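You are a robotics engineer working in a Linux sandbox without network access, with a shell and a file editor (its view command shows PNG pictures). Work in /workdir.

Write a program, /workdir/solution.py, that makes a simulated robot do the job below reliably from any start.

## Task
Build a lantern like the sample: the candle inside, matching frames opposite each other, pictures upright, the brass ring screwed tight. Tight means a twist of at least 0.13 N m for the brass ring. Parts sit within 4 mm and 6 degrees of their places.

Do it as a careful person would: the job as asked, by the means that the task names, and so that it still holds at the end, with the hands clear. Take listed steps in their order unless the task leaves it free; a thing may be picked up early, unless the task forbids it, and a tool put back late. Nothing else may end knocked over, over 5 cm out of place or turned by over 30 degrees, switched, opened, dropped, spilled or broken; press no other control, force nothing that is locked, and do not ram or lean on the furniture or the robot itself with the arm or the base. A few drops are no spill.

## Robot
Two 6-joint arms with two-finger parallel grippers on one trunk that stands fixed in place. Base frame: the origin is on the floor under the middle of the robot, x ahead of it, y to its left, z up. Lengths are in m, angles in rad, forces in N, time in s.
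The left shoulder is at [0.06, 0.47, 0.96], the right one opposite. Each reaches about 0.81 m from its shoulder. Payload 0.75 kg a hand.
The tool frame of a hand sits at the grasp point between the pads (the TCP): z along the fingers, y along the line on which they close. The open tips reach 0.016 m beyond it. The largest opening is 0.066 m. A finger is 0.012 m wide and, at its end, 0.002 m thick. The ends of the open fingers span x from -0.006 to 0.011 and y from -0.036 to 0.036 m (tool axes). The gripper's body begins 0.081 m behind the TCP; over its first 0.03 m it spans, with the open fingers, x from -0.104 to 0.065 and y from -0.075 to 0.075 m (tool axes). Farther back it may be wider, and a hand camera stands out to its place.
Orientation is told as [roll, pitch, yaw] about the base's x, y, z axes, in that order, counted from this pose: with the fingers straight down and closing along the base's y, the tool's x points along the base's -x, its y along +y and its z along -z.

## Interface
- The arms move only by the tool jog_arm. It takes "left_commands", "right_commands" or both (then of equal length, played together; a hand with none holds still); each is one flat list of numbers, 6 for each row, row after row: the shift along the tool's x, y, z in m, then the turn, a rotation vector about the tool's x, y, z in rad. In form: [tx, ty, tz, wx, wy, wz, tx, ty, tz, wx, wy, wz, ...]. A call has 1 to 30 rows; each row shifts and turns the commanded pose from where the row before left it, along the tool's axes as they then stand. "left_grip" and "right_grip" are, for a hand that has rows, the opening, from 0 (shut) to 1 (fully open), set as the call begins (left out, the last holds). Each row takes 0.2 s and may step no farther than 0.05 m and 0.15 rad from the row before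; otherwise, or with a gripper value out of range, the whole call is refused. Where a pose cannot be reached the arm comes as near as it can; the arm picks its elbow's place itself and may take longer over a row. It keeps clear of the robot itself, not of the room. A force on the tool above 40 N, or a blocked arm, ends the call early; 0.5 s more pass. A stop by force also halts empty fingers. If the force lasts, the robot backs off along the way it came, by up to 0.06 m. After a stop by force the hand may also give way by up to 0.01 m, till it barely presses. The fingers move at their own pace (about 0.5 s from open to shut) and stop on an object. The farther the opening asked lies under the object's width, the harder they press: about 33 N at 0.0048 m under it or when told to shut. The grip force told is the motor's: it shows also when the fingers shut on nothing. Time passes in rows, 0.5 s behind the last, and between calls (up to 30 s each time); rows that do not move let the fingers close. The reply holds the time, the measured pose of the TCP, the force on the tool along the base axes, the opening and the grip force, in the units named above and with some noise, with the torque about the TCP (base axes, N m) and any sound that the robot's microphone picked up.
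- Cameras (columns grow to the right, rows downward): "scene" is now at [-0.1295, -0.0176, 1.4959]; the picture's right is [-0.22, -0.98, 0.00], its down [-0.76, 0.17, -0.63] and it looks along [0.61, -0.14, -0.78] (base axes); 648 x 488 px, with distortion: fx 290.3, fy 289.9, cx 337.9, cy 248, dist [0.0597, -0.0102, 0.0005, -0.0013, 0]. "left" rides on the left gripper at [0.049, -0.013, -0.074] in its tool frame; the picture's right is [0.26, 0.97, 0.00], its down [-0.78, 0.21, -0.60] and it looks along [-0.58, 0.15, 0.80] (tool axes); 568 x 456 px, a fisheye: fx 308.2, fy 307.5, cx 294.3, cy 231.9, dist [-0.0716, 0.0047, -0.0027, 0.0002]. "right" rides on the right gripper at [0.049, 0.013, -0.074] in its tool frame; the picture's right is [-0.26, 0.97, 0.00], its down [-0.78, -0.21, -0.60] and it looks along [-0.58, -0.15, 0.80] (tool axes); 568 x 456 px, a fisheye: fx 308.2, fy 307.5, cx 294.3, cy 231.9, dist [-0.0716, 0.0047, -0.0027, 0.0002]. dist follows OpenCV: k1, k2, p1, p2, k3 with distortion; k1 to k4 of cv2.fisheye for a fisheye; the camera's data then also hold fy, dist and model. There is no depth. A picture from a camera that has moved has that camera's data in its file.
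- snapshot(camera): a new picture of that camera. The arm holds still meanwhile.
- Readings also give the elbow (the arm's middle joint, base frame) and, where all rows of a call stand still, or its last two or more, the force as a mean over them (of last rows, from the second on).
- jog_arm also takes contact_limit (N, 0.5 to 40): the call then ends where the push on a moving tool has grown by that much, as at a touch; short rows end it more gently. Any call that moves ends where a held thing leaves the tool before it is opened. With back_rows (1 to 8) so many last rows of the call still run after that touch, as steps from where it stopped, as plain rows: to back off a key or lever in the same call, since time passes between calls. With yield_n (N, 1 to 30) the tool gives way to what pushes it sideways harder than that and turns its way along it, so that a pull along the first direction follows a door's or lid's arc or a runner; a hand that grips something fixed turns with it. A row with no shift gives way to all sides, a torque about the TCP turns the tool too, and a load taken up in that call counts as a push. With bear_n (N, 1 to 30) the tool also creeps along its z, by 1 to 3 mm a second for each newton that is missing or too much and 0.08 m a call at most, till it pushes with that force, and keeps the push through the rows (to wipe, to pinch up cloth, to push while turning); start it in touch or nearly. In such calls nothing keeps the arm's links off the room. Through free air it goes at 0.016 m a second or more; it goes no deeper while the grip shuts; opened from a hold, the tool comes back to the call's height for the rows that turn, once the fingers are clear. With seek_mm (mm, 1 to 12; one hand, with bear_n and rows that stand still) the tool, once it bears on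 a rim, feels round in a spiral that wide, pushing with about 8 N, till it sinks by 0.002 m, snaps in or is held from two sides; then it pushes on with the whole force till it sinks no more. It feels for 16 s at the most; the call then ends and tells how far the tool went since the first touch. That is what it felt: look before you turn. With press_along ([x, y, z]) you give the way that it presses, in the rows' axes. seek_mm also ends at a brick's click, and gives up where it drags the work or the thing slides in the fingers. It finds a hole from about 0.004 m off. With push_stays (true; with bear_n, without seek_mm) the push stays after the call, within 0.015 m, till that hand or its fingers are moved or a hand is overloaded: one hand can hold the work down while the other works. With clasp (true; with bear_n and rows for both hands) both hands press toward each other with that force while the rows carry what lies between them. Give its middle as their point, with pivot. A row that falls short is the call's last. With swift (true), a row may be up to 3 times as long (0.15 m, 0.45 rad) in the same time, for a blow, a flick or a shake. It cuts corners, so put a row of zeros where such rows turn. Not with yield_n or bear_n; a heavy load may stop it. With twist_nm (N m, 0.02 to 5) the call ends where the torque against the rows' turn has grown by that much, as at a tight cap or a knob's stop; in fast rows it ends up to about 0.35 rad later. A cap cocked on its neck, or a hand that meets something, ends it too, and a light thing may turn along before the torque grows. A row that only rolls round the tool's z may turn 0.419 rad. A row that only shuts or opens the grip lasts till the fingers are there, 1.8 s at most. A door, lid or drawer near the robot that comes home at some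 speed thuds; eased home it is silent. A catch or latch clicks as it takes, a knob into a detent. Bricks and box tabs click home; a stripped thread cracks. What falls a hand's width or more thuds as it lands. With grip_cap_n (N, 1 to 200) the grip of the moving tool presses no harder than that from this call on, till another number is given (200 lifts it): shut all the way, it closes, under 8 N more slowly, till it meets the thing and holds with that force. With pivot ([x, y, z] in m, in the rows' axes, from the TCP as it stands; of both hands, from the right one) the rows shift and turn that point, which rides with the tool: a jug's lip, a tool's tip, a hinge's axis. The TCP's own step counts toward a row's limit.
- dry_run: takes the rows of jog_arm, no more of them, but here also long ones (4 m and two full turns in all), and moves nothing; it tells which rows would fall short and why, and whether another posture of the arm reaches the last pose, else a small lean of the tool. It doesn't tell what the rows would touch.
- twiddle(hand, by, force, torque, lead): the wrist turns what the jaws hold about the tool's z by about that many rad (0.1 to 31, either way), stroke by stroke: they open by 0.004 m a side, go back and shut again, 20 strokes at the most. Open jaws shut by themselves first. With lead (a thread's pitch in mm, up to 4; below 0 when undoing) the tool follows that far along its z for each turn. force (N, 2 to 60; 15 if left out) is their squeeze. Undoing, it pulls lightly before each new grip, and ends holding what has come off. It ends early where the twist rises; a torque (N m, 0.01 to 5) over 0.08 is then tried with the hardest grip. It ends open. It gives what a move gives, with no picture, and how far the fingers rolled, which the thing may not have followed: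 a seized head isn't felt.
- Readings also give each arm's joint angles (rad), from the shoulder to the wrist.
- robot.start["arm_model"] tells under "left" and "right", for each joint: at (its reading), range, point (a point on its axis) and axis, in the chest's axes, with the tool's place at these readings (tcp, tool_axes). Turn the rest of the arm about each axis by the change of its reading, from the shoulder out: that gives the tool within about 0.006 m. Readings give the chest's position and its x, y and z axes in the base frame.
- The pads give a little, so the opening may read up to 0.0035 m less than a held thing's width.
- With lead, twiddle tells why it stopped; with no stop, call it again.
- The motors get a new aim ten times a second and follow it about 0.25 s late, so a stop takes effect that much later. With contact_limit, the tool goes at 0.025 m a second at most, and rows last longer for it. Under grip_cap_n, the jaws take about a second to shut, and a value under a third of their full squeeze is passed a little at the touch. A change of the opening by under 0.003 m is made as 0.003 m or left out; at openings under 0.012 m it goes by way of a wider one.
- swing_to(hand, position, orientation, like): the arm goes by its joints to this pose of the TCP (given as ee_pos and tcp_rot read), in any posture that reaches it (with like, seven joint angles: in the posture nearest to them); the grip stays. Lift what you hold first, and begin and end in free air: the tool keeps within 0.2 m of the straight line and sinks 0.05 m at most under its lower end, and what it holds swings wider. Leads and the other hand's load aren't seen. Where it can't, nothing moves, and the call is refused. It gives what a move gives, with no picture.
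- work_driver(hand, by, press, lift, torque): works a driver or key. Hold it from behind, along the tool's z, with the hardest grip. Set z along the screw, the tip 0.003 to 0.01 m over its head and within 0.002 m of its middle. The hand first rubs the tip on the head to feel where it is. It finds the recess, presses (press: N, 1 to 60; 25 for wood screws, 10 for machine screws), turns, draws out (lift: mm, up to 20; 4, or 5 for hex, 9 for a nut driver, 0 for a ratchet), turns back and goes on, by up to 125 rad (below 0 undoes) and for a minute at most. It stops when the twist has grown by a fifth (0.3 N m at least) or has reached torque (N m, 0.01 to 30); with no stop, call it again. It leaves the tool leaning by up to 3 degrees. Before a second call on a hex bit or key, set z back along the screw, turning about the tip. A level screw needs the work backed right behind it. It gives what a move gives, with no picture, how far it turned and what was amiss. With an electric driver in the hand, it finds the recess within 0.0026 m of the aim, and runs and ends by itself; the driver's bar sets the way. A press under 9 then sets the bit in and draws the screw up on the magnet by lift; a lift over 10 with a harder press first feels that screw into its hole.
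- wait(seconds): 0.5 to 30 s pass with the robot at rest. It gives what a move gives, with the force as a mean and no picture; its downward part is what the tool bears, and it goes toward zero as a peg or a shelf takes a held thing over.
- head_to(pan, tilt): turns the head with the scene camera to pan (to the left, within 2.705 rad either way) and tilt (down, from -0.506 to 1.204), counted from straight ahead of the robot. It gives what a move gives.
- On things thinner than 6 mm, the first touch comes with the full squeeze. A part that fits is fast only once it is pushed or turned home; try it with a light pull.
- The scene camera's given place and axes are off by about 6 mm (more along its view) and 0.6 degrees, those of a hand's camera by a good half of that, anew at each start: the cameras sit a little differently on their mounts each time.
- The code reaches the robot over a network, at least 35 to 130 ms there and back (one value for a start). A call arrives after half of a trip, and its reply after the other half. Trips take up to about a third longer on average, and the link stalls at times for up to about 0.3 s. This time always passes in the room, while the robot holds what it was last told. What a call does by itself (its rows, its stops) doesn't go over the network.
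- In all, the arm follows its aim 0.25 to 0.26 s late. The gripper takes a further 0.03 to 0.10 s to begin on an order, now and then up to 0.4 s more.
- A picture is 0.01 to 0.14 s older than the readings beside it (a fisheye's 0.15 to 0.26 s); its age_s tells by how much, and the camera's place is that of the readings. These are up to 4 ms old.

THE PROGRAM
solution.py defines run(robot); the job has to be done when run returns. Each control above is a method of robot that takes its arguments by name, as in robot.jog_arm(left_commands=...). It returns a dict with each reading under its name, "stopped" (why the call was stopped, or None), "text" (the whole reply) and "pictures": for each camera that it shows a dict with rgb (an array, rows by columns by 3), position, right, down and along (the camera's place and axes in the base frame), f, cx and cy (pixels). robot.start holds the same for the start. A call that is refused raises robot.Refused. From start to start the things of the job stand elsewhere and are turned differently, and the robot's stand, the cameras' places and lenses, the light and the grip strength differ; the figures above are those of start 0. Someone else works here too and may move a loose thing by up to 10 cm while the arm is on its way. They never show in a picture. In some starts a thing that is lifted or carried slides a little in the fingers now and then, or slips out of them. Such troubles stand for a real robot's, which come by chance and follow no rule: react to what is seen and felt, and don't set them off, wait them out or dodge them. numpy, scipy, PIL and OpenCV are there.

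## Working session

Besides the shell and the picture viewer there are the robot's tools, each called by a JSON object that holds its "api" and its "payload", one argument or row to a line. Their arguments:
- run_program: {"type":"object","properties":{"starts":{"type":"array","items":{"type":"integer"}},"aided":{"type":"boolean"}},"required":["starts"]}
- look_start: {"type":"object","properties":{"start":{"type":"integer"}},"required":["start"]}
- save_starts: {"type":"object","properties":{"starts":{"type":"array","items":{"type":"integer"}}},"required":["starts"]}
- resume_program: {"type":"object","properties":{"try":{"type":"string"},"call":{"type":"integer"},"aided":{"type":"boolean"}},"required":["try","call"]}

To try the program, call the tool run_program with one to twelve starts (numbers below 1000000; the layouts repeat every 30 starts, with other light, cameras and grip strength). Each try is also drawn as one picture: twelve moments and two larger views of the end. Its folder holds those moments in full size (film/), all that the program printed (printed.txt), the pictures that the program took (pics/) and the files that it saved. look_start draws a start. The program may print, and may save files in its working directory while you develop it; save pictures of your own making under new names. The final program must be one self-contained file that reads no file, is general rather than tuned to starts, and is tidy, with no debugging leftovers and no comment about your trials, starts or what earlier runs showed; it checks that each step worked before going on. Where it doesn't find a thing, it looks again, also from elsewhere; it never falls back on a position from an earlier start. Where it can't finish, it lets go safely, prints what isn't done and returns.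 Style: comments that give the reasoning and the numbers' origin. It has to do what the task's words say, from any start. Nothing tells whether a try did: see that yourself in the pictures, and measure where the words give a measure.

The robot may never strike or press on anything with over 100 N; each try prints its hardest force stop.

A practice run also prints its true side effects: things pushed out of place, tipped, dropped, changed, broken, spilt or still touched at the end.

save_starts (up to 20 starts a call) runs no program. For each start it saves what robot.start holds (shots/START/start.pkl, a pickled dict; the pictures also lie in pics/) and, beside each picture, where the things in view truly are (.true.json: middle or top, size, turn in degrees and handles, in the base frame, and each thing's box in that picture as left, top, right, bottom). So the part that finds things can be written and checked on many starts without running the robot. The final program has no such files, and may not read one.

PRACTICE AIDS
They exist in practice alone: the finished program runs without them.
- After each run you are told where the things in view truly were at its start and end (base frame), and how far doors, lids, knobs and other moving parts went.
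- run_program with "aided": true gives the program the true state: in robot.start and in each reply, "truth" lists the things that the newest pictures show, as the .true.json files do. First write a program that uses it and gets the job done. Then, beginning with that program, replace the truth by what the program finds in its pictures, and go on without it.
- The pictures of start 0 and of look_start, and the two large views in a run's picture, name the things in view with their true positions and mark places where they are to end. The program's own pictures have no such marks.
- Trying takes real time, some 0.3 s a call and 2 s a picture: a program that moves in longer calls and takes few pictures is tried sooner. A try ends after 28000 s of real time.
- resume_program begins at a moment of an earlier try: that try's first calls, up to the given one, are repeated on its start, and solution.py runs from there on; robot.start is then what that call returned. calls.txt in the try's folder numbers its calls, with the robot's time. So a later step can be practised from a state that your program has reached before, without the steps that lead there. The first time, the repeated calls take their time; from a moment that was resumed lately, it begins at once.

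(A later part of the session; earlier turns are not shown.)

```bash
cd /workdir && cat src/c_shapes.py src/d_vision.py
```

```text
# ------------------------------------------------------------------ shapes

def box(length, width, low, high, x=0.0, y=0.0):
    return [(x + i * length / 2, y + j * width / 2, z)
            for i in (-1, 1) for j in (-1, 1) for z in (low, high)]


class Shape:
    """A rigid model: convex solids, which hide and block, and points along
    its edges, which are sought in pictures. Each point has the way its edge
    runs, the normals of the two faces that meet there, and a colour. A point
    with a radius lies on the centre line of a round part instead."""

    def __init__(self):
        self.solids, self.corners, self.colours = [], [], []
        self.points = np.zeros((0, 13))
        self.dots = np.zeros((0, 3))        # along the solids' edges

    def point(self, at, along, first, second, colour, radius=0.0):
        self.points = np.vstack([self.points,
                                 np.r_[at, along, first, second, radius]])
        self.colours.append(colour)

    def edge(self, a, b, first, second, colour, radius=0.0, pitch=4 * MM):
        a, b = np.array(a), np.array(b)
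        inset = 2.5 * MM / norm(b - a)          # blur rounds the corners off
        for s in np.linspace(inset, 1 - inset, int(norm(b - a) / pitch) + 1):
            self.point(a + s * (b - a), unit(b - a), first, second, colour,
                       radius)

    def solid(self, corners, colour=None):
        hull = ConvexHull(corners)
        self.corners.append(np.array(corners))
        self.solids.append(np.unique(hull.equations.round(6), axis=0))
        normals = hull.equations[:, :3]
        for i, others in enumerate(hull.neighbors):
            for k, j in enumerate(others):
                if i < j and normals[i] @ normals[j] < 0.99:
                    a, b = hull.points[np.delete(hull.simplices[i], k)]
                    self.dots = np.vstack([self.dots, np.linspace(
                        a, b, int(norm(b - a) / 0.015) + 2)])
                    if colour and norm(b - a) > 7 * MM:
                        self.edge(a, b, normals[i], normals[j], colour)
        self.dots = np.unique(self.dots.round(5), axis=0)
        self.middle = self.dots.mean(axis=0)
        self.radius = norm(self.dots - self.middle).max()
        return self

    def outside(self, points):
        """How far the nearest point lies outside (less, off a corner)."""
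        return min((planes[:, :3] @ points.T + planes[:, 3:]).max(0).min()
                   for planes in self.solids)

    def hole(self, T, length, width, colour):
        """The rim of an oblong hole in the face that is T's x-y plane."""
        corners = carry(T, [(i * length / 2, j * width / 2, 0) for i, j in
                            ((-1, -1), (1, -1), (1, 1), (-1, 1))])
        for a, b in zip(corners, np.roll(corners, -1, axis=0)):
            self.edge(a, b, T[:3, 2], np.cross(T[:3, 2], unit(b - a)), colour)

    def rim(self, radius, z, face, outward, colour):
        for angle in np.arange(32) * np.pi / 16:
            out = level(angle)
            self.point(radius * out + z * Z, np.cross(Z, out), face * Z,
                       outward * out, colour)

    def cylinder(self, radius, low, high, colour, top_colour, bevel=0.0):
        self.solid([radius * level(angle) + z * Z for z in (low, high)
                    for angle in np.arange(12) * np.pi / 6])
        self.rim(radius, low, -1, 1, colour)
        self.rim(radius - bevel, high, 1, 1, top_colour)
        for side in (-1, 1):
            self.edge(low * Z, high * Z, Z, Z, colour, side * radius, 2 * MM)
        return self

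    def add(self, other, T):
        for corners in other.corners:
            self.solid(carry(T, corners))
        points = other.points.copy()
        for k in range(0, 12, 3):
            points[:, k:k + 3] = points[:, k:k + 3] @ T[:3, :3].T
        points[:, :3] += T[:3, 3]
        self.points = np.vstack([self.points, points])
        self.colours += other.colours
        return self


class Body:
    """A shape at a pose. Its doubt is the spread of the twist, in its own
    axes, by which that pose may be wrong."""

    def __init__(self, name, shape, T, doubt=None):
        self.name, self.shape, self.doubt = name, shape, doubt
        self.riders = []        # the bodies that stand in it and move with it
        self.support = 0.0      # the share of its edges that a fit has found
        self.relabel(T)

    def relabel(self, T):
        """Call another of a symmetrical body's equal poses its own."""
        self._T = T

    @property
    def T(self):
        return self._T

    @T.setter
    def T(self, T):
        for rider in self.riders:
            rider.T = T @ inv(self._T) @ rider.T
        self._T = T

    def whole(self, doubt):
        """This body and its riders as one."""
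        shape = Shape().add(self.shape, np.eye(4))
        for rider in self.riders:
            shape.add(rider.shape, inv(self.T) @ rider.T)
        return Body(self.name, shape, self.T, doubt)

    def gap(self, other):
        """About how far two bodies are apart; below 0 if they overlap."""
        a, b = self.shape, other.shape
        apart = (norm(carry(self.T, a.middle) - carry(other.T, b.middle))
                 - a.radius - b.radius)
        if apart > 0.04:
            return apart
        T = inv(self.T) @ other.T
        return min(a.outside(carry(T, b.dots)),
                   b.outside(carry(inv(T), a.dots)))


# The parts' measures (m), taken from close pictures. Each has its origin in
# the middle of its underside.
TABLE, TRAY_FLOOR = 0.75, 0.756
BASE_SIDE, BASE_HIGH = 0.136, 0.026
HOLES_AT, HOLE_DEEP = 0.050, 0.012      # sockets and slots, from the middle
POST_SIDE, POST_LONG = 0.016, 0.116
FRAME_WIDE, FRAME_THICK, FRAME_LONG = 0.076, 0.012, 0.114
CANDLE_RADIUS, CANDLE_LONG = 0.019, 0.060
WINDOW, WINDOW_AT = (0.056, 0.086), 0.061
CAP_SIDE, CAP_TOP, STUD_TOP = 0.0357, 0.0578, 0.066
EAVE_AT, CAP_AT, SKIRT_DEEP = 0.0128, 0.0388, 0.008
NUT_RADIUS, NUT_HIGH = 0.012, 0.011
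EYE_AT, EYE_RADIUS, WIRE_RADIUS = 0.0295, 0.015, 0.0028
QUARTERS = [turn(k * np.pi / 2 * Z) for k in range(4)]
HALVES = QUARTERS[::2]


def base_shape():
    shape = Shape().solid(box(BASE_SIDE, BASE_SIDE, 0, BASE_HIGH), 'wood')
    for quarter in QUARTERS:
        shape.hole(quarter @ shift(HOLES_AT, HOLES_AT, BASE_HIGH),
                   0.0167, 0.0167, 'wood')
        shape.hole(quarter @ shift(0, HOLES_AT, BASE_HIGH),
                   0.0767, 0.0127, 'wood')
    shape.rim(0.0196, BASE_HIGH, 1, -1, 'wood')
    return shape


def chamfered(length, width, high):
    """A bar whose ends taper by 1 mm a side over their last 2 mm."""
    return (box(length, width, 2 * MM, high - 2 * MM)
            + box(length - 2 * MM, width - 2 * MM, 0, high))


def frame_shape(colour):
    """Four rails round a clear pane, whose picture hides its middle."""
    whole = Shape().solid(chamfered(FRAME_WIDE, FRAME_THICK, FRAME_LONG), colour)
    shape = Shape()
    shape.points, shape.colours = whole.points, whole.colours
    low, high = WINDOW_AT + np.array([-0.5, 0.5]) * WINDOW[1]
    rail = (FRAME_WIDE - WINDOW[0]) / 2
    for side in (-1, 1):
        shape.hole(shift(0, side * FRAME_THICK / 2, WINDOW_AT)
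                   @ turn(-side * np.pi / 2 * X), *WINDOW, colour)
        shape.solid(box(rail, FRAME_THICK, 1 * MM, FRAME_LONG - 1 * MM,
                        side * (FRAME_WIDE - rail) / 2))
    for ends in ((1 * MM, low), (high, FRAME_LONG - 1 * MM)):
        shape.solid(box(FRAME_WIDE, FRAME_THICK, *ends))
    return shape.solid(box(0.036, 1 * MM, low + 0.02, high - 0.02))


def roof_shape():
    shape = Shape().solid(box(0.146, 0.146, EAVE_AT, EAVE_AT)
                          + box(CAP_SIDE, CAP_SIDE, CAP_AT, CAP_AT), 'red')
    shape.solid(box(0.136, 0.136, 0, EAVE_AT + 1 * MM), 'red')     # the skirt
    shape.solid(box(CAP_SIDE, CAP_SIDE, CAP_AT, CAP_TOP), 'white')
    return shape.solid(box(0.004, 0.004, CAP_TOP, STUD_TOP))


def ring_shape():
    """An eye nut: the eye stands on the nut, in the x-z plane."""
    shape = Shape().cylinder(NUT_RADIUS, 0, NUT_HIGH, 'yellow', 'brass')
    for angle in np.linspace(-70, 250, 28) * DEG:
        out = np.array([np.cos(angle), 0, np.sin(angle)])
        for side in (-1, 1):
            shape.point(EYE_AT * Z + EYE_RADIUS * out, np.cross(Y, out), Z, Z,
                        'brass', side * WIRE_RADIUS)
    # The eye hides nothing of itself, so its solid is a mere leaf.
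    return shape.solid([EYE_AT * Z + side * 0.2 * MM * Y
                        + (EYE_RADIUS + WIRE_RADIUS) * level(angle)[[0, 2, 1]]
                        for angle in np.arange(8) * np.pi / 4
                        for side in (-1, 1)])


def finger_shape(width):
    """The fingers in the tool frame, so far apart. Their measures (mm), and
    those of the rest of the hand, are from the other hand's pictures."""
    shape = Shape()
    for side in (-1, 1):
        shape.solid([(x * MM, side * (width / 2 + y * MM), z * MM)
                     for xs, ys, z in (((-4, 9), (0, 2), 16),
                                       ((-23, 27), (1, 25), -42),
                                       ((-17, 21), (3, 27), -81))
                     for x in xs for y in ys])
    return shape


@functools.lru_cache(None)
def hand_shape(width):
    """The fingers with the rail, the camera, the bracket and the wrist."""
    shape = finger_shape(width)
    for length, wide, low, high, x in ((58, 146, -102, -81, -1),
                                       (28, 52, -88, -66, 52),
                                       (80, 50, -137, -95, -70),
                                       (66, 66, -225, -102, 0)):
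        shape.solid(np.array(box(length, wide, low, high, x)) * MM)
    return shape


BASE, ROOF, RING = base_shape(), roof_shape(), ring_shape()
POST = Shape().solid(chamfered(POST_SIDE, POST_SIDE, POST_LONG), 'red')
FRAMES = {colour: frame_shape(colour) for colour in ('white', 'green')}
CANDLE = Shape().cylinder(CANDLE_RADIUS, 0, CANDLE_LONG, 'tan', 'cream', 1 * MM)
# The sample is known by its roof, which its pedestal lifts to this height.
SAMPLE_ROOF = 0.898
SAMPLE = (Shape().add(ROOF, np.eye(4)).add(RING, shift(z=CAP_TOP))
          .solid(box(0.14, 0.14, TABLE - SAMPLE_ROOF, 0)))
FOREARM_SHAPE = Shape().solid(box(0.07, 0.07, -0.03, FOREARM))
BOARD = Shape().solid(box(0.19, 0.21, 0, 0.018))
# The board's x runs from the frames to the posts, its y along their rows.
POST_PLACES = [shift(0.058, k * 0.052, 0.007) for k in (-1.5, -0.5, 0.5, 1.5)]
FRAME_PLACES = [shift(-0.093) @ place for place in POST_PLACES]


# ------------------------------------------------------------------ seeing

P_GRAZE, P_PX, P_MAX, P_REACH = 0, 4, 1.5, (10, 5, 3, 2, 2)


def soft(x):
    return 0.5 + 0.5 * np.tanh(x)


class View:
    """A hand camera's picture, with the pose that it was taken from."""

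    def __init__(self, picture, T, doubt):
        self.T, self.doubt = T, doubt
        self.focal = np.array([picture['f'], picture['fy']], np.float32)
        self.centre = np.array([picture['cx'], picture['cy']], np.float32)
        self.lens = [float(k) for k in picture['dist']]
        self.rgb = cv2.GaussianBlur(picture['rgb'].astype(np.float32) + 6,
                                    (0, 0), 0.6)
        rows, columns = np.indices(self.rgb.shape[:2])
        # The fisheye's picture ends in a circle of some 290 px.
        self.free = (np.hypot(columns - self.centre[0], rows - self.centre[1])
                     < 280).astype(np.uint8)
        self.free[:4] = self.free[-4:] = self.free[:, :4] = self.free[:, -4:] = 0
        self.near = []          # bodies that hide things from this camera
        self.likes, self.maps = {}, {}

    def project(self, P):
        """Pixels of points in the camera's axes (OpenCV's fisheye model)."""
        r = np.hypot(P[..., 0], P[..., 1]) + 1e-9
        angle = np.minimum(np.arctan2(r, P[..., 2]), 1.5)
        a2, k = angle * angle, self.lens
        bent = angle * (1 + a2 * (k[0] + a2 * (k[1] + a2 * (k[2] + a2 * k[3]))))
        return P[..., :2] * (bent / r)[..., None] * self.focal + self.centre

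    def index(self, pixels):
        high, wide = self.free.shape
        return ((pixels[..., 1] + 0.5).astype(np.int32).clip(0, high - 1),
                (pixels[..., 0] + 0.5).astype(np.int32).clip(0, wide - 1))

    def blank(self, shape, T):
        """Leave out the part of the picture that a shape covers."""
        for corners in shape.corners:
            P = carry(inv(self.T) @ T, corners)
            P = np.vstack([(P[:, None] * s + P * (1 - s)).reshape(-1, 3)
                           for s in (0.15, 0.3, 0.5)])
            P = P[P[:, 2] > 0.3 * norm(P)]
            if len(P):
                outline = cv2.convexHull(self.project(P).astype(np.int32))
                cv2.fillConvexPoly(self.free, outline, 0)
                cv2.polylines(self.free, [outline], True, 0, 9)

    def like(self, colour):
        """How much each pixel looks like a colour, from 0 to 1. Ratios of the
        channels are used, since light and exposure vary; the limits lie
        midway between the parts' colours and those of their surroundings."""
        if colour not in self.likes:
            r, g, b = cv2.split(cv2.log(self.rgb))
            rg, gb = r - g, g - b
            if colour == 'red':
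                like = soft((rg - 0.62) / 0.2)
            elif colour == 'green':
                like = soft((-rg - 0.2) / 0.15)
            elif colour == 'brass':
                like = soft((gb - rg - 0.32) / 0.1) * soft((0.4 - abs(rg - 0.25)) / 0.1)
            elif colour == 'yellow':    # brass that mirrors the red roof
                like = soft((gb - 0.35) / 0.1)
            elif colour == 'white':
                like = soft((0.3 - abs(rg + gb)) / 0.12) * soft((g - 4) / 0.3)
            elif colour == 'cream':
                like = (soft((0.3 - abs(rg + gb)) / 0.08)
                        * soft((g - cv2.blur(g, (61, 61)) - 0.15) / 0.1))
            elif colour == 'tan':
                like = soft((0.14 - abs(gb - 0.33)) / 0.05) * soft((0.3 - rg) / 0.06)
            else:       # the base's wood, which is brighter than its holes
                like = (soft((rg + gb - 0.35) / 0.15) * soft((0.7 - rg) / 0.15)
                        * soft((r - cv2.blur(r, (13, 13))) / 0.06 + 0.5))
            self.likes[colour] = like.astype(np.float32)
        return self.likes[colour]

    def spots(self, colour, height):
        """The places, at a height, of the largest patches of a colour."""
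        patches = cv2.morphologyEx((self.like(colour) > 0.5) * self.free,
                                   cv2.MORPH_CLOSE, np.ones((7, 7)))
        _, _, sizes, middles = cv2.connectedComponentsWithStats(patches)
        found = []
        for k in np.argsort(-sizes[1:, 4])[:6] + 1:
            ray = self.T[:3, :3] @ np.r_[cv2.fisheye.undistortPoints(
                ((middles[k] - self.centre) / self.focal)[None, None],
                np.eye(3), np.array(self.lens)).ravel(), 1]
            if sizes[k, 4] > 30 and ray[2] < 0:
                found.append(self.T[:3, 3] + ray * (height - self.T[2, 3]) / ray[2])
        return found

    def edge_maps(self, colour):
        """For 12 outward directions, how near each pixel is to such an edge
        of that colour. They serve the coarse search."""
        if colour not in self.maps:
            like, size = self.like(colour), self.free.shape[::-1]
            smooth = cv2.GaussianBlur(self.rgb, (0, 0), 0.8)
            bright = smooth.mean(axis=2) + 20
            dx = cv2.Sobel(smooth, cv2.CV_32F, 1, 0) / 4
            dy = cv2.Sobel(smooth, cv2.CV_32F, 0, 1) / 4
            maps = []
            for angle in np.arange(12) * np.pi / 6:
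                c, s = float(np.cos(angle)), float(np.sin(angle))
                across = cv2.transform(abs(dx * c + dy * s)
                                       - 0.6 * abs(dy * c - dx * s),
                                       np.ones((1, 3)) / 2)
                inner, outer = [cv2.warpAffine(
                    like, np.array([[1, 0, k * c], [0, 1, k * s]]), size)
                    for k in (2, -2)]
                weight = edge_weight(across.clip(0) / bright, inner, outer)
                weight = cv2.dilate(weight * self.free, np.ones((3, 3)))
                maps.append(cv2.GaussianBlur(weight, (0, 0), 1.5))
            self.maps[colour] = np.array(maps)
        return self.maps[colour]

    def outline(self, shape, T, others=(), every=1):
        """The edge points of a shape that should show from here: their places
        in its own axes, pixels, outward normals in the picture and colours."""
        points = shape.points[::every]
        P, along, first, second = (points[:, k:k + 3] for k in (0, 3, 6, 9))
        radius = points[:, 12:]
        eye = carry(inv(T), self.T[:3, 3])
        sight = unit(eye - P)
        facing = np.column_stack([(first * sight).sum(1),
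                                  (second * sight).sum(1)])
        # Outward is away from the face that is turned most to the camera,
        # and always away from a top face.
        own = (facing[:, 0] > facing[:, 1]) | ((first[:, 2] > 0.99)
                                               & (facing[:, 0] > 0.1))
        out = np.where(own[:, None], second, first)
        out -= (out * first).sum(1)[:, None] * first * own[:, None]
        out -= (out * second).sum(1)[:, None] * second * ~own[:, None]
        side = unit(np.cross(along, sight))
        slope = radius / norm(eye - P)[:, None]
        P = P + radius * (side * np.sqrt(1 - slope ** 2) + sight * slope)
        out = np.where(radius != 0, side * np.sign(radius), out)
        # A crease between two faces in view stands out only if it is sharp,
        # and if neither face is seen at a graze.
        crease = (facing.min(1) > 0.1) & ((first * second).sum(1) < 0.3)
        shown = np.where(radius[:, 0] != 0, abs((along * sight).sum(1)) < 0.96,
                         crease | ((facing.max(1) > P_GRAZE) & (facing.min(1) < 0)))
        shown &= ~hidden(shape, eye, P)
        for other in (*others, *self.near):
            to_other = inv(other.T) @ T
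            shown &= ~hidden(other.shape, carry(to_other, eye),
                             carry(to_other, P))
        to_camera = inv(self.T) @ T
        pixels, ahead, beside = (self.project(carry(to_camera, P + 1e-4 * d))
                                 for d in (0, along, out))
        normals = unit(ahead - pixels)[:, ::-1] * [-1, 1]
        normals *= np.sign(((beside - pixels) * normals).sum(1))[:, None]
        colours = np.array(shape.colours[::every])
        # Points crowd on an edge that is seen end on, and then count less.
        shares = (norm(ahead - pixels) * 40 / P_PX).clip(0, P_MAX)
        return [a[shown] for a in (P, pixels, normals, colours, shares)]

    def edges_across(self, pixels, normals, colours, reach):
        """Where edges cross each normal within reach (px), and their worth."""
        steps = np.arange(-reach - 2, reach + 2.1, 0.5)
        line = pixels[:, None] + normals[:, None] * steps[:, None]
        sideways = normals[:, None, ::-1] * [-1.3, 1.3]

        def sample(picture):
            return sum(cv2.remap(picture, (line + k * sideways).astype(np.float32),
                                 None, cv2.INTER_CUBIC) for k in (-1, 0, 1)) / 3

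        rgb, like = sample(self.rgb), np.zeros(line.shape[:2])
        for colour in set(colours):
            like[colours == colour] = sample(self.like(colour))[colours == colour]
        rise = norm(rgb[:, 4:] - rgb[:, :-4])
        before, peak, after = rise[:, 1:-3], rise[:, 2:-2], rise[:, 3:-1]
        at = steps[4:-4] + 0.25 * (before - after) / np.minimum(
            before - 2 * peak + after, -1e-6)
        worth = edge_weight(peak / (rgb[:, 4:-4].mean(axis=2) + 20),
                            like[:, :-8], like[:, 8:])
        worth *= ((peak >= before) & (peak > after)
                  & self.free[self.index(line[:, 4:-4])].astype(bool))
        return at.clip(-reach - 1, reach + 1), worth.clip(0)


def edge_weight(contrast, inner, outer):
    """An edge counts if it stands out of the grain and has the part's colour
    inside, and the more if it has another colour outside."""
    square = contrast * contrast
    return square / (square + 0.012) * inner * (1 - 0.6 * outer)


def hidden(shape, eye, points):
    """Which points lie behind one of a shape's solids, seen from the eye."""
    result = np.zeros(len(points), bool)
    for planes in shape.solids:
        start = planes[:, :3] @ eye + planes[:, 3] + 0.3 * MM
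        rate = (points - eye) @ planes[:, :3].T + 1e-12
        s = -start / rate
        result |= (np.where(rate < 0, s, 0).max(1).clip(0)
                   < np.where(rate > 0, s, 1).min(1).clip(None, 1))
    return result


def sliding(P, gradients):
    """How pixels move along their normals with a twist of the points."""
    return np.hstack([gradients, np.cross(P, gradients)])


def fit(views, bodies, others=(), reaches=(6, 3, 2, 2)):
    """Move bodies and cameras, within their doubts, till the bodies' edges lie
    on the pictures' edges. Each point is drawn to all edges near it, by their
    worth, and "near" shrinks round by round, so that a wrong edge next to the
    right one does no harm. A last unknown takes up the 0.3 px by which blur
    shifts all edges in or out. Returns the covariance of the twists."""
    movers = list(bodies) + list(views)
    starts = [mover.T for mover in movers]
    prior = 1 / np.concatenate([mover.doubt for mover in movers] + [[0.3]]) ** 2
    for reach in reaches:
        blocks, masked = [], np.zeros(len(bodies))
        for v, view in enumerate(views, len(bodies)):
            for b, body in enumerate(bodies):
                rest = [o for o in (*bodies, *others) if o is not body]
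                found = view.outline(body.shape, body.T, rest)
                free = view.free[view.index(found[1])] > 0
                masked[b] += (~free).sum()
                if not free.any():
                    continue
                P, pixels, normals, colours, shares = (a[free] for a in found)
                to_camera = inv(view.T) @ body.T
                C = carry(to_camera, P)
                G = np.column_stack([((view.project(C + d) - pixels) * normals)
                                     .sum(1) / 1e-6 for d in np.eye(3) * 1e-6])
                J = np.zeros((len(P), len(prior)))
                J[:, -1] = 1
                J[:, 6 * b:6 * b + 6] = sliding(P, G @ to_camera[:3, :3])
                J[:, 6 * v:6 * v + 6] = -sliding(C, G)
                blocks.append((J, np.full(len(P), b), shares, *view.edges_across(
                    pixels, normals, colours, reach)))
        if not blocks:
            for body in bodies:
                body.support = 0
            return np.diag(1 / prior[:-1])
        J, owner, shares, at, worth = (np.concatenate(a) for a in zip(*blocks))
        done = np.concatenate([twist_of(inv(start) @ mover.T)
                               for start, mover in zip(starts, movers)] + [[0]])
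        x = np.zeros(len(prior))
        for near in np.geomspace(reach / 2, max(reach / 5, 0.6), 8):
            pull = worth * np.exp(-0.5 * ((at - (J @ x)[:, None]) / near) ** 2)
            total = pull.sum(1) + 1e-9
            weight = shares * total / (total + 0.15) / max(near, 1)
            H = J.T @ (J * weight[:, None]) + np.diag(prior)
            x = np.linalg.solve(
                H, J.T @ (weight * (pull * at).sum(1) / total) - prior * done)
        for mover, six in zip(movers, x[:-1].reshape(-1, 6)):
            mover.T = mover.T @ twist(six)
    for b, body in enumerate(bodies):
        # A few points fit anywhere, so those out of view count a little too.
        mine = shares * (owner == b)
        body.support = (mine @ (total / 0.2).clip(0, 1)
                        / (mine.sum() + 0.15 * masked[b] + 15))
    return np.linalg.inv(H)[:-1, :-1]


def scan(views, shape, poses, span, others=(), count=4):
    """The likeliest places of a shape that has one of the poses, shifted on
    the table by up to span."""
    step = 0.01 * norm(poses[0][:3, 3] - views[0].T[:3, 3])     # about 3 px
    tile = min(span, 0.04)
    ticks = np.arange(-tile, tile + step / 2, step)
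    grid = np.array([(x, y, 0) for x in ticks for y in ticks])
    tiles = int(np.ceil(span / tile - 0.01))
    middles = (2 * np.arange(tiles) - tiles + 1) * tile
    every = len(shape.points) // 250 + 1
    found = []
    for x, y, pose in itertools.product(middles, middles, poses):
        T = shift(x, y) @ pose
        score, shown = np.zeros(len(grid)), np.zeros(len(grid))
        for view in views:
            P, _, normals, colours, _ = view.outline(shape, T, others, every)
            index = view.index(view.project(
                carry(inv(view.T) @ T, P).astype(np.float32)[:, None]
                + (grid @ view.T[:3, :3]).astype(np.float32)))
            way = np.round(heading(normals.T) * 6 / np.pi).astype(int) % 12
            for colour in set(colours):
                mine = colours == colour
                score += view.edge_maps(colour)[
                    way[mine, None], index[0][mine], index[1][mine]].sum(0)
            shown += 0.7 * view.free[index].sum(0) + 0.3 * len(P)
        score /= shown + 30
        found.append((score.max(), shift(*grid[score.argmax()]) @ T))
    best = []
    for _, T in sorted(found, key=lambda f: -f[0]):
        if len(best) < count and all(
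                norm(twist_of(inv(B) @ T) * [1, 1, 1, 0.03, 0.03, 0.03]) > 0.012
                for B in best):
            best.append(T)
    return best


def find(views, body, span, poses=None, others=()):
    """Scan for a body round its pose, or round some other poses, fit the
    likeliest places and keep the best. Returns the fit's covariance."""
    cameras = [view.T for view in views]
    trials = []
    poses = poses or [body.T]
    for T in scan(views, body.shape, poses, span, others) if span else poses:
        body.T = T
        cov = fit(views, [body], others)
        trials.append((body.support, body.T, cov, [view.T for view in views]))
        for view, T in zip(views, cameras):
            view.T = T
    body.support, body.T, cov, cameras = max(trials, key=lambda t: t[0])
    for view, T in zip(views, cameras):
        view.T = T
    return cov
```

```bash
cd /workdir && cat src/e_survey.py src/f_cell.py src/g_scout.py; cat dev/dbg.py dev/e12.py dev/mk.sh dev/n.sh
```

```text
# ------------------------------------------------------------- calibration

def doubt(across, up, lean, yaw):
    """A doubt from millimetres and degrees."""
    return np.array([across * MM, across * MM, up * MM,
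                     lean * DEG, lean * DEG, yaw * DEG])


FIXED = doubt(0.01, 0.01, 0.01, 0.01)
RAW_CAMERA = doubt(20, 20, 4, 4)        # "2 to 6 degrees" off the readings
SURVEYED_CAMERA = doubt(0.8, 0.8, 0.2, 0.2)


class Survey:
    """Finds each arm's joint offsets and camera mount from pictures of the
    lantern's base, whose many sharp edges fix the camera's pose to about
    0.1 mm. Those 12 numbers an arm explain it to about 0.4 mm."""

    def __init__(self, arms):
        self.arms = arms
        self.places = []        # x, y and yaw, for each place the base has had
        self.sights = []
        self.found = np.zeros((len(arms), 12))
        self.moved = True       # whether the base needs a new place
        self.misfits = None

    def forget(self, arm):
        """Drop an arm's views, if it has any: they have not worked out."""
        kept = [sight for sight in self.sights if sight[0] is not arm]
        if len(kept) < len(self.sights):
            self.sights, self.moved = kept, True

    def worst(self, arm):
        """The largest misfit of an arm's views, in units of their spread."""
        return max(norm(misfit) for misfit, sight
                   in zip(self.misfits, self.sights) if sight[0] is arm)

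    def add(self, arm, base, camera, cov):
        """Take in the poses that a fit has given the base and an arm's camera.
        Returns the base's pose as all views have it."""
        def pose(place):
            return standing((place[0], place[1], TABLE), place[2])

        if self.moved:
            self.places.append([base[0, 3], base[1, 3], heading(base[:, 0])])
            self.moved = False
        base = max((base @ quarter for quarter in QUARTERS),
                   key=lambda T: T[:3, 0] @ level(self.places[-1][2]))
        left_over = np.diag(doubt(0.4, 0.4, 0.1, 0.1) ** 2)
        whiten = np.linalg.inv(np.linalg.cholesky(cov + left_over))
        self.sights.append((arm, arm.q, len(self.places) - 1,
                            inv(camera) @ base, whiten))
        spread = np.r_[[0.03] * 6, doubt(4, 4, 0.5, 0.5)]

        def residuals(x):
            found, places = x[:24].reshape(2, 12), x[24:].reshape(-1, 3)
            parts = [(found / spread).ravel()]
            for arm, q, place, back, whiten in self.sights:
                offsets, slip = found[self.arms.index(arm)].reshape(2, 6)
                camera = arm.fk(q + offsets) @ arm.told_mount @ twist(slip)
                parts.append(whiten @ twist_of(
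                    back @ inv(pose(places[place])) @ camera))
            return np.concatenate(parts)

        best = least_squares(residuals, np.r_[self.found.ravel(),
                                              np.ravel(self.places)],
                             loss='soft_l1', f_scale=3, x_scale=0.01,
                             ftol=1e-3, max_nfev=8)
        self.found = best.x[:24].reshape(2, 12)
        self.places = best.x[24:].reshape(-1, 3).tolist()
        self.misfits = best.fun[24:].reshape(-1, 6)
        for arm, found in zip(self.arms, self.found):
            arm.goal = arm.fk(arm.ik(arm.goal) - arm.offsets + found[:6])
            arm.offsets = found[:6]
            arm.mount = arm.told_mount @ twist(found[6:])
        return pose(self.places[-1])

# ---------------------------------------------------- getting about, looking
TRAVEL_GAP = 0.025      # a travelling tool strays by up to 15 mm
BACK = shift(z=-0.05)   # from a grip to where the fingers are clear of it
PLATFORM = Body('platform', Shape().solid(box(0.3, 1.2, 0.7, 0.835, 0.025)),
                np.eye(4))      # the robot's own stand


class Cell:
    """The two arms and what is known of the things on the table."""

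    def __init__(self, robot):
        self.link = Link(robot)
        self.left, self.right = self.link.arms
        self.survey = Survey(self.link.arms)
        self.things = []
        self.zones = [PLATFORM]     # room to keep out of, which hides nothing

    def other(self, arm):
        return self.right if arm is self.left else self.left

    def rest(self, *but):
        """All things but some and their riders."""
        but = [body for thing in but if thing for body in (thing, *thing.riders)]
        return [thing for thing in self.things if thing not in but]

    def obstacles(self, arm):
        other = self.other(arm)
        return (self.rest(arm.load, other.load) + other.bodies(other.goal)
                + self.zones)

    @staticmethod
    def room(arm, T, obstacles, width=None):
        """The least gap between an arm, at a pose, and its surroundings."""
        bodies = arm.bodies(T, width)
        return min([body.gap(thing) for body in bodies for thing in obstacles]
                   + [(carry(body.T, body.shape.dots)[:, 2] - TABLE).min()
                      for body in bodies])

    def route(self, arm, start, goal):
        """The simplest way from start to goal that keeps its distance:
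        straight, over the top, or round one side. Near an end that is itself
        close to something, it may only draw away."""
        obstacles = self.obstacles(arm)
        ends = [(T[:3, 3], self.room(arm, T, obstacles)) for T in (start, goal)]
        across = np.cross(Z, level(heading(goal[:3, 3] - start[:3, 3])))
        ways = [[goal]]
        for aside in (0, 0.06, -0.06, 0.12, -0.12):
            for z in max(start[2, 3], goal[2, 3]) + np.arange(0, 0.25, 0.03):
                a, b = (arm.raised(T, z - T[2, 3]) for T in (start, goal))
                bend = [arm.raised(shift(*aside * across) @ T, 0) for T in (a, b)]
                ways.append([a, *(bend if aside else []), b, goal])
        for gap, some in ((TRAVEL_GAP, ways[:10]), (0.6 * TRAVEL_GAP, ways)):
            for way in some:
                poses = arm.path(start, way)
                if poses and all(
                        self.room(arm, T, obstacles) > min([gap] + [
                            room - 2 * MM + 0.1 * norm(T[:3, 3] - place)
                            for place, room in ends]) for T in poses):
                    return way
        return None

    def travel(self, arm, goal):
        way = self.route(arm, arm.goal, goal)
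        if way is None:
            raise Trouble(f'the {arm.hand} arm finds no free way')
        arm.trim[:] = 0
        arm.move(*way)

    @staticmethod
    def home(arm):
        """Where an arm waits, above and beside the work."""
        side = np.sign(arm.shoulder[1])
        return pointing((0.3, 0.34 * side, 1.08), -0.5 * side, 0)

    def viewpoint(self, arm, target, distance, azimuth, slant, roll=0,
                  keep_off=()):
        """A free pose in reach whose camera looks at a point from about that
        distance, towards that azimuth and slanted that much from the plumb.
        The point then shows over the gap between the fingers, 16 degrees off
        their line; the camera sits 7 degrees to one side of that gap."""
        obstacles = self.obstacles(arm)
        changes = itertools.product(range(14), range(-8, 15), range(-4, 5))
        for farther, flatter, round_ in sorted(
                changes, key=lambda c: c[0] + abs(c[1]) + 2 * abs(c[2])):
            angle = np.clip(slant + 3 * DEG * flatter, 0, 80 * DEG)
            way = azimuth + 10 * DEG * round_
            T = (pointing((0, 0, 0), way, angle) @ turn(roll * Z)
                 @ turn(16 * DEG * Y) @ turn(-7 * DEG * np.sign(arm.mount[1, 3]) * X))
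            sight = level(way) * np.sin(angle) - Z * np.cos(angle)
            T[:3, 3] = (target - (distance + 0.015 * farther) * sight
                        - T[:3, :3] @ arm.mount[:3, 3])
            if (arm.reaches(T, 0.015)
                    and self.room(arm, T, obstacles) > TRAVEL_GAP
                    and all(body.gap(kept) > 2 * TRAVEL_GAP
                            for body in arm.bodies(T) for kept in keep_off)):
                return T
        raise Trouble(f'the {arm.hand} arm finds no place to look from')

    def snapshot(self, arm, camera_doubt=SURVEYED_CAMERA):
        """A View from where the hand is. A picture is up to 0.26 s old, so
        the arm rests first."""
        self.link.call('wait', seconds=0.5)
        picture = self.link.call('snapshot', camera=arm.hand)['pictures']
        view = View(picture[arm.hand], arm.tool() @ arm.mount, camera_doubt)
        fingers = Body('fingers', finger_shape(arm.width + 2 * MM), arm.tool())
        other = self.other(arm)
        view.near = other.bodies(other.tool(), other.width + 2 * MM)
        if arm.load:
            view.near.append(fingers)
            arm.load.T = arm.tool() @ arm.hold
        else:
            view.blank(fingers.shape, fingers.T)
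        return view

    def easiest(self, arm, thing, poses, grip, lift, width):
        """Of a thing's poses, the one in which a grip (a tool pose in the
        thing's axes) is free, can lift it so far, and bends the wrist least."""
        obstacles = self.rest(thing) + self.zones
        for pose in sorted(poses, key=lambda T: norm(arm.ik(T @ grip)[[3, 5]])):
            T = pose @ grip
            if (all(arm.reaches(U, 8 * MM)
                    for U in (T, T @ BACK, arm.above(T, lift)))
                    and all(self.room(arm, U, obstacles, width) > 4 * MM
                            for U in (T, T @ BACK))):
                return pose
        return None

    def grasp_for(self, arms, thing, grips, starts, ends, lift, width):
        """The first grip with which an arm can take a thing in one of the
        poses `starts` and set it down in one of the `ends`. Returns the arm,
        the grip and these two poses."""
        for grip, arm in itertools.product(grips, arms):
            start = self.easiest(arm, thing, starts, grip, 0.02, width)
            if start is not None:
                end = self.easiest(arm, thing, ends, grip, lift, width)
                if end is not None:
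                    return arm, grip, start, end
        raise Trouble(f'no hand can get at the {thing.name}')


# ---------------------------------------------------------- finding things
LOOSE = doubt(10, 3, 0.7, 8)    # a thing at rest, as one arm sees it
TUMBLED = doubt(6, 6, 15, 20)
IN_SLOT = doubt(1, 0.3, 0.3, 0.1)
ON_STUD = doubt(0.3, 2.5, 1, 8)
OTHER_CAMERA = doubt(4, 4, 0.7, 0.7)
P_SEAT, P_CAM, P_FOLLOW, P_LAST, P_GAIN = doubt(10,3,.3,8), doubt(4,4,.3,.3), doubt(1,1,.01,.01), (3,2,2), .04
SURE = 0.42         # true fits have a support over 0.5, false ones under 0.3
# Distance, azimuth, slant and roll of the pictures that calibrate an arm.
SURVEY_VIEWS = [(0.25, 0, 10, 0), (0.22, 35, 35, 0), (0.22, -35, 35, 0),
                (0.25, 0, 45, 0), (0.22, 0, 20, 70), (0.22, 0, 20, -70)]
# A search goes round the likely place, and looks from other sides.
SEARCH_VIEWS = [(shift(x, y), place) for x, y, place in (
    (0, 0, (0.35, 0, 15)), (0, 0, (0.33, -40, 30)), (0, 0.1, (0.33, 40, 30)),
    (0, -0.1, (0.42, 0, 5)), (0.1, 0, (0.35, 0, 30)), (-0.1, 0, (0.35, 0, 5)))]
SQUARE_TURNS = range(-45, 45, 6)


def ring_rests(spot):
    """The poses in which the ring may rest: on its nut, or on its side, where
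    the eye droops by some 10 degrees and may lean on something."""
    middle = shift(spot[0], spot[1], TRAY_FLOOR + 0.008)
    return spun(shift(spot[0], spot[1], TRAY_FLOOR), range(0, 180, 20)) + [
        T @ turn(roll * DEG * Z) @ shift(z=-0.02) for roll in range(0, 180, 36)
        for T in spun(middle @ turn(100 * DEG * X), range(0, 360, 15))]


def follow(views, body, others, arm):
    """Fit a body that may have slid or swivelled between an arm's pads. Such
    steps from its pose are taken for as long as they fit clearly better."""
    pads = arm.tool() @ shift(z=PADS_AT)
    steps = [twist(way * six) for way in (-1, 1) for six in (
        np.r_[5 * MM, 0, 0, 0, 0, 0], np.r_[0, 0, 5 * MM, 0, 0, 0],
        np.r_[0, 0, 0, 0, 5 * DEG, 0])]
    fit(views, [body], others)
    for _ in range(4):
        trial = Body(body.name, body.shape, body.T, body.doubt)
        find(views, trial, 0, [pads @ step @ inv(pads) @ body.T for step in steps],
             others)
        if trial.support < body.support + P_GAIN:
            break
        body.T, body.support = trial.T, trial.support


class Scout(Cell):
    """Finds the things with the hands' cameras, and finds them again."""

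    def __init__(self, robot):
        super().__init__(robot)
        self.lost = []

    def look_at(self, arm, point, distance, azimuth=0, slant=20, roll=0,
                camera_doubt=FIXED):
        """Take a View of a point. Angles are in degrees, the azimuth counted
        from the way out from the shoulder."""
        self.travel(arm, self.viewpoint(
            arm, point, distance, heading(point - arm.shoulder) + azimuth * DEG,
            slant * DEG, roll * DEG))
        return self.snapshot(arm, camera_doubt)

    def match(self, views, thing, thing_doubt, span=0.012, poses=None):
        """Whether a thing and its riders show within a span of its pose, or
        of some other poses. If so, that is its pose from now on."""
        whole = thing.whole(thing_doubt)
        find(views, whole, span, poses, self.rest(thing))
        NOTE('match', thing.name, round(whole.support, 2), twist_of(inv(thing.T) @ whole.T) * 1e3 if span < .05 else whole.T[:3, 3] * 1e3)
        if whole.support > SURE:
            thing.T = whole.T
        return whole.support > SURE

    def lose(self, thing):
        """Note that a thing must be sought; returns the Trouble to raise."""
        if thing not in self.lost:
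            self.lost.append(thing)
        return Trouble(f'the {thing.name} is not where it was')

    def carrier(self, thing):
        return next((body for body in self.things if thing in body.riders), None)

    def sight_base(self, arm, view, span, turns):
        """Add a view of the base to the survey, if the base shows in it."""
        base = Body('base', BASE, self.base.T, FIXED)
        cov = find([view], base, span, spun(base.T, turns))
        NOTE('calib', round(base.support, 2), (base.T - self.base.T)[:2, 3] * 1e3)
        if base.support > SURE:
            self.base.T = self.survey.add(arm, base.T, view.T, cov[6:, 6:])
        return base.support > SURE

    def calibrate(self, arm):
        """Survey an arm on the base. If the views disagree, the base has been
        moved meanwhile, and they are taken anew."""
        self.survey.forget(arm)
        guess = self.base.T
        for aside, place in SEARCH_VIEWS:
            self.base.T = aside @ guess
            view = self.look_at(arm, self.base.T[:3, 3], *place, 0, RAW_CAMERA)
            if self.sight_base(arm, view, 0.16, SQUARE_TURNS):
                break
        else:
            self.base.T = guess
            raise Trouble('the base is not to be seen')
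        for place in SURVEY_VIEWS:
            view = self.look_at(arm, carry(self.base.T, BASE_HIGH * Z), *place,
                                RAW_CAMERA)
            if not self.sight_base(arm, view, 0.04, (-6, 0, 6)):
                raise Trouble('the base is not where it was')
        NOTE('survey worst', self.survey.worst(arm))
        if self.survey.worst(arm) > 12:
            raise Trouble('the views of the base disagree')

    def search(self, arm, thing, turns=SQUARE_TURNS):
        """Look for a thing that stands within some 20 cm of its pose."""
        guess = thing.T
        for aside, place in SEARCH_VIEWS:
            view = self.look_at(arm, carry(aside @ guess, thing.shape.middle),
                                *place)
            if self.match([view], thing, thing.doubt, 0.12,
                          spun(aside @ guess, turns)):
                return view
        raise Trouble(f'the {thing.name} is not to be seen')

    def find_ring(self):
        """The ring may lie in any way, which is too much to scan the table
        for. So each brass patch is tried, and then looked at from close by."""
        arm, ring = self.right, self.ring
        guess = carry(ring.T, RING.middle)
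        for aside, place in SEARCH_VIEWS:
            view = self.look_at(arm, carry(aside, guess), *place)
            spots = view.spots('brass', TRAY_FLOOR + 0.01)
            for spot in sorted(spots, key=lambda spot: norm(spot - guess)):
                rests = ring_rests(spot)
                if (norm(spot - guess) < 0.3
                        and self.match([view], ring, TUMBLED, 0.016, rests)):
                    views = [self.look_at(arm, spot, 0.18, azimuth, 25, 0,
                                          SURVEYED_CAMERA)
                             for azimuth in (-50, 30)]
                    if self.match(views, ring, TUMBLED, 0.016, rests):
                        NOTE('ring', carry(ring.T, 0.0237 * Z) * 1e3, lean_of(ring.T) / DEG)
                        return
        raise Trouble('the ring is not to be seen')

    def find_rack(self):
        """The board is found by the rows of posts and frames that stand in it.
        Each frame's colour, which goes with its picture, is then looked up."""
        board = self.board
        board.riders = [Body('post', POST, board.T @ T, LOOSE)
                        for T in POST_PLACES]
        view = self.search(self.left, board, range(-16, 17, 4))
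        for T in FRAME_PLACES:
            frames = [Body(colour + ' frame', shape, board.T @ T, IN_SLOT)
                      for colour, shape in FRAMES.items()]
            for frame_ in frames:
                fit([view], [frame_], board.riders)
            NOTE('colours', [round(f.support, 2) for f in frames])
            board.riders.append(max(frames, key=lambda f: f.support))
            board.riders[-1].T, board.riders[-1].doubt = board.T @ T, LOOSE
        if sum(part.shape is FRAMES['white'] for part in board.riders) != 2:
            raise Trouble('the frames are not two pairs')
        self.things += [board, *board.riders]

    def locate(self, thing):
        """Seek a lost thing: first in what it stood in, then round about."""
        # The right hand alone reaches the tray; else an empty one sees more.
        in_tray = thing.T[1, 3] < -0.15
        arm = self.right if in_tray else min(self.link.arms, key=lambda arm: (
            arm.load is not None, norm(thing.T[:3, 3] - arm.shoulder)))
        carrier = self.carrier(thing)
        if carrier and not self.match(
                [self.search(arm, carrier)], thing, thing.doubt, 0.004,
                spun(thing.T, range(0, 180, 10)) if thing is self.ring else None):
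            carrier.riders.remove(thing)
        if self.carrier(thing):
            pass
        elif thing is self.ring:
            self.find_ring()
        else:
            self.search(arm, thing, [0] if thing.shape is CANDLE else SQUARE_TURNS)
        self.travel(arm, self.home(arm))

    def measure(self, arm, thing):
        """Find a thing from where the hand is, so in this arm's own terms. A
        post alone shows its turn only to 4 degrees, enough to wedge it in its
        hole; so what a thing stands in is found first, and holds it."""
        views = [self.snapshot(arm, FIXED)]
        carrier = self.carrier(thing)
        if carrier and not self.match(views, carrier, LOOSE):
            raise self.lose(carrier)
        if not (self.match(views, thing, ON_STUD if thing is self.ring else IN_SLOT, 0) if carrier
                else self.match(views, thing, thing.doubt)):
            raise self.lose(thing)

    def watch(self, arm, target, low, distance, slant):
        """Bring the other hand's camera to where it sees a target, clear of
        an arm that will come down to the pose `low`."""
        other = self.other(arm)
        self.travel(other, self.viewpoint(
            other, target, distance, heading(target - other.shoulder),
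            slant * DEG, 0,
            arm.bodies(arm.goal) + arm.bodies(low) + arm.bodies(low @ BACK)))

    def sight(self, arm, part, seat, part_doubt):
        """Find a part and its seat as both hands see them, in this arm's
        terms."""
        own = self.snapshot(arm, FIXED)
        side = self.snapshot(self.other(arm), doubt(4, 4, 0.01, 0.01))
        seat.T = standing(seat.T[:3, 3], heading(seat.T[:, 0]))
        seen, under = part.whole(part_doubt), seat.whole(FIXED)
        others = self.rest(part, seat)
        was = side.T
        find([side], under, 0.012, None, others + [seen])
        if under.support < SURE:
            raise self.lose(seat)
        # The other arm's terms differ by up to 5 mm, so its camera is placed
        # by what both cameras see: the seat, unless the roof covers that.
        drift = seat.T @ inv(under.T)
        if part.shape is ROOF:
            follow([own], seen, others, arm)
            twin, camera = Body('roof', seen.shape, seen.T, FIXED), side.T
            find([side], twin, 0.012, None, others + [under])
            drift = seen.T @ inv(twin.T) @ side.T @ inv(camera)
            side.T = camera
        side.T, under.T = drift @ side.T, drift @ under.T
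        under.doubt, side.doubt = P_SEAT, P_CAM
        fit([own, side], [under], others + [seen])
        side.doubt = P_FOLLOW
        follow([own, side], seen, others + [under], arm)
        side.doubt = P_CAM
        fit([own, side], [seen, under], others, P_LAST)
        NOTE('sight', round(seen.support, 2), twist_of(inv(part.T) @ seen.T) * 1e3, round(under.support, 2), twist_of(inv(seat.T) @ under.T) * 1e3, twist_of(inv(was) @ side.T)[:3] * 1e3)
        part.T, part.support, seat.T = seen.T, seen.support, under.T

# ---- development logging (not part of the final program)
import pickle, time
np.set_printoptions(precision=2, suppress=True, linewidth=170)
LOG = []
CELL = []
_init = Cell.__init__
def _init2(self, robot): _init(self, robot); CELL.append(self)
Cell.__init__ = _init2
_notes = open('notes.txt', 'w')
def NOTE(*a):
    print(f'[{len(LOG)}]', *a, file=_notes, flush=True)
_call = Link.call
def _logged(self, name, **k):
    r = _call(self, name, **k)
    st = {a.hand: dict(q=a.q.copy(), aim=a.aim.copy(), goal=a.goal.copy(), tool=a.tool(), hold=a.hold.copy(), off=a.offsets.copy(), mount=a.mount.copy(), width=a.width, trim=a.trim.copy(), way=a.way.copy()) for a in self.arms}
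    if name == 'snapshot' and CELL: st['things'] = [(t.name, t.T.copy(), [a.hand for a in self.arms if a.load is t]) for t in CELL[0].things]
    LOG.append((name, k, r, st))
    if r.get('stopped') or 'out of reach' in r['text'] or 'sound' in r['text'] or 'heard' in r['text']:
        NOTE('  !!', name, [l for l in r['text'].split('\n') if not l.startswith(('left_', 'right_', 'chest', 'head', 'time'))])
    return r
Link.call = _logged
def save_log(robot):
    pickle.dump((robot.start, LOG), open('log.pkl', 'wb'))
_travel = Cell.travel
def _travel_logged(self, arm, goal):
    try: _travel(self, arm, goal)
    except Trouble:
        obs = self.obstacles(arm)
        def worst(T):
            g, a, b = min((b.gap(o), b.name, o.name) for b in arm.bodies(T) for o in obs); return f'{g*1e3:.0f}:{a}-{b}'
        NOTE('no way', arm.hand, arm.goal[:3, 3], arm.ik(arm.goal), worst(arm.goal), '->', goal[:3, 3], arm.ik(goal), worst(goal))
        for z in max(arm.goal[2, 3], goal[2, 3]) + np.array([0, .06, .12]):
            way = [arm.raised(T, z - T[2, 3]) for T in (arm.goal, goal)]
            P = arm.path(arm.goal, way + [goal])
            NOTE('   ', P and [worst(T) for T in P][::2])
        raise
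Cell.travel = _travel_logged
def run(robot):
    job=Job(robot)
    try: job.build(); job.link.call('snapshot',camera='scene')
    except Trouble as e: print('TROUBLE',e); NOTE('GIVE UP',e)
    finally: save_log(robot)
#!/bin/bash
# usage: mk.sh [extra files]  -> solution.py
cd /workdir; cat src/[a-z]_*.py "$@" > solution.py; python3 -m py_compile solution.py && wc -l solution.py
#!/bin/bash
# usage: n.sh run_start from-pattern lines
sed -n "/$2/,\$p" /workdir/runs/$1/notes.txt | sed -E 's/ +/ /g; s/\[ /[/g' | head -${3:-40} | cut -c1-${4:-170}
```

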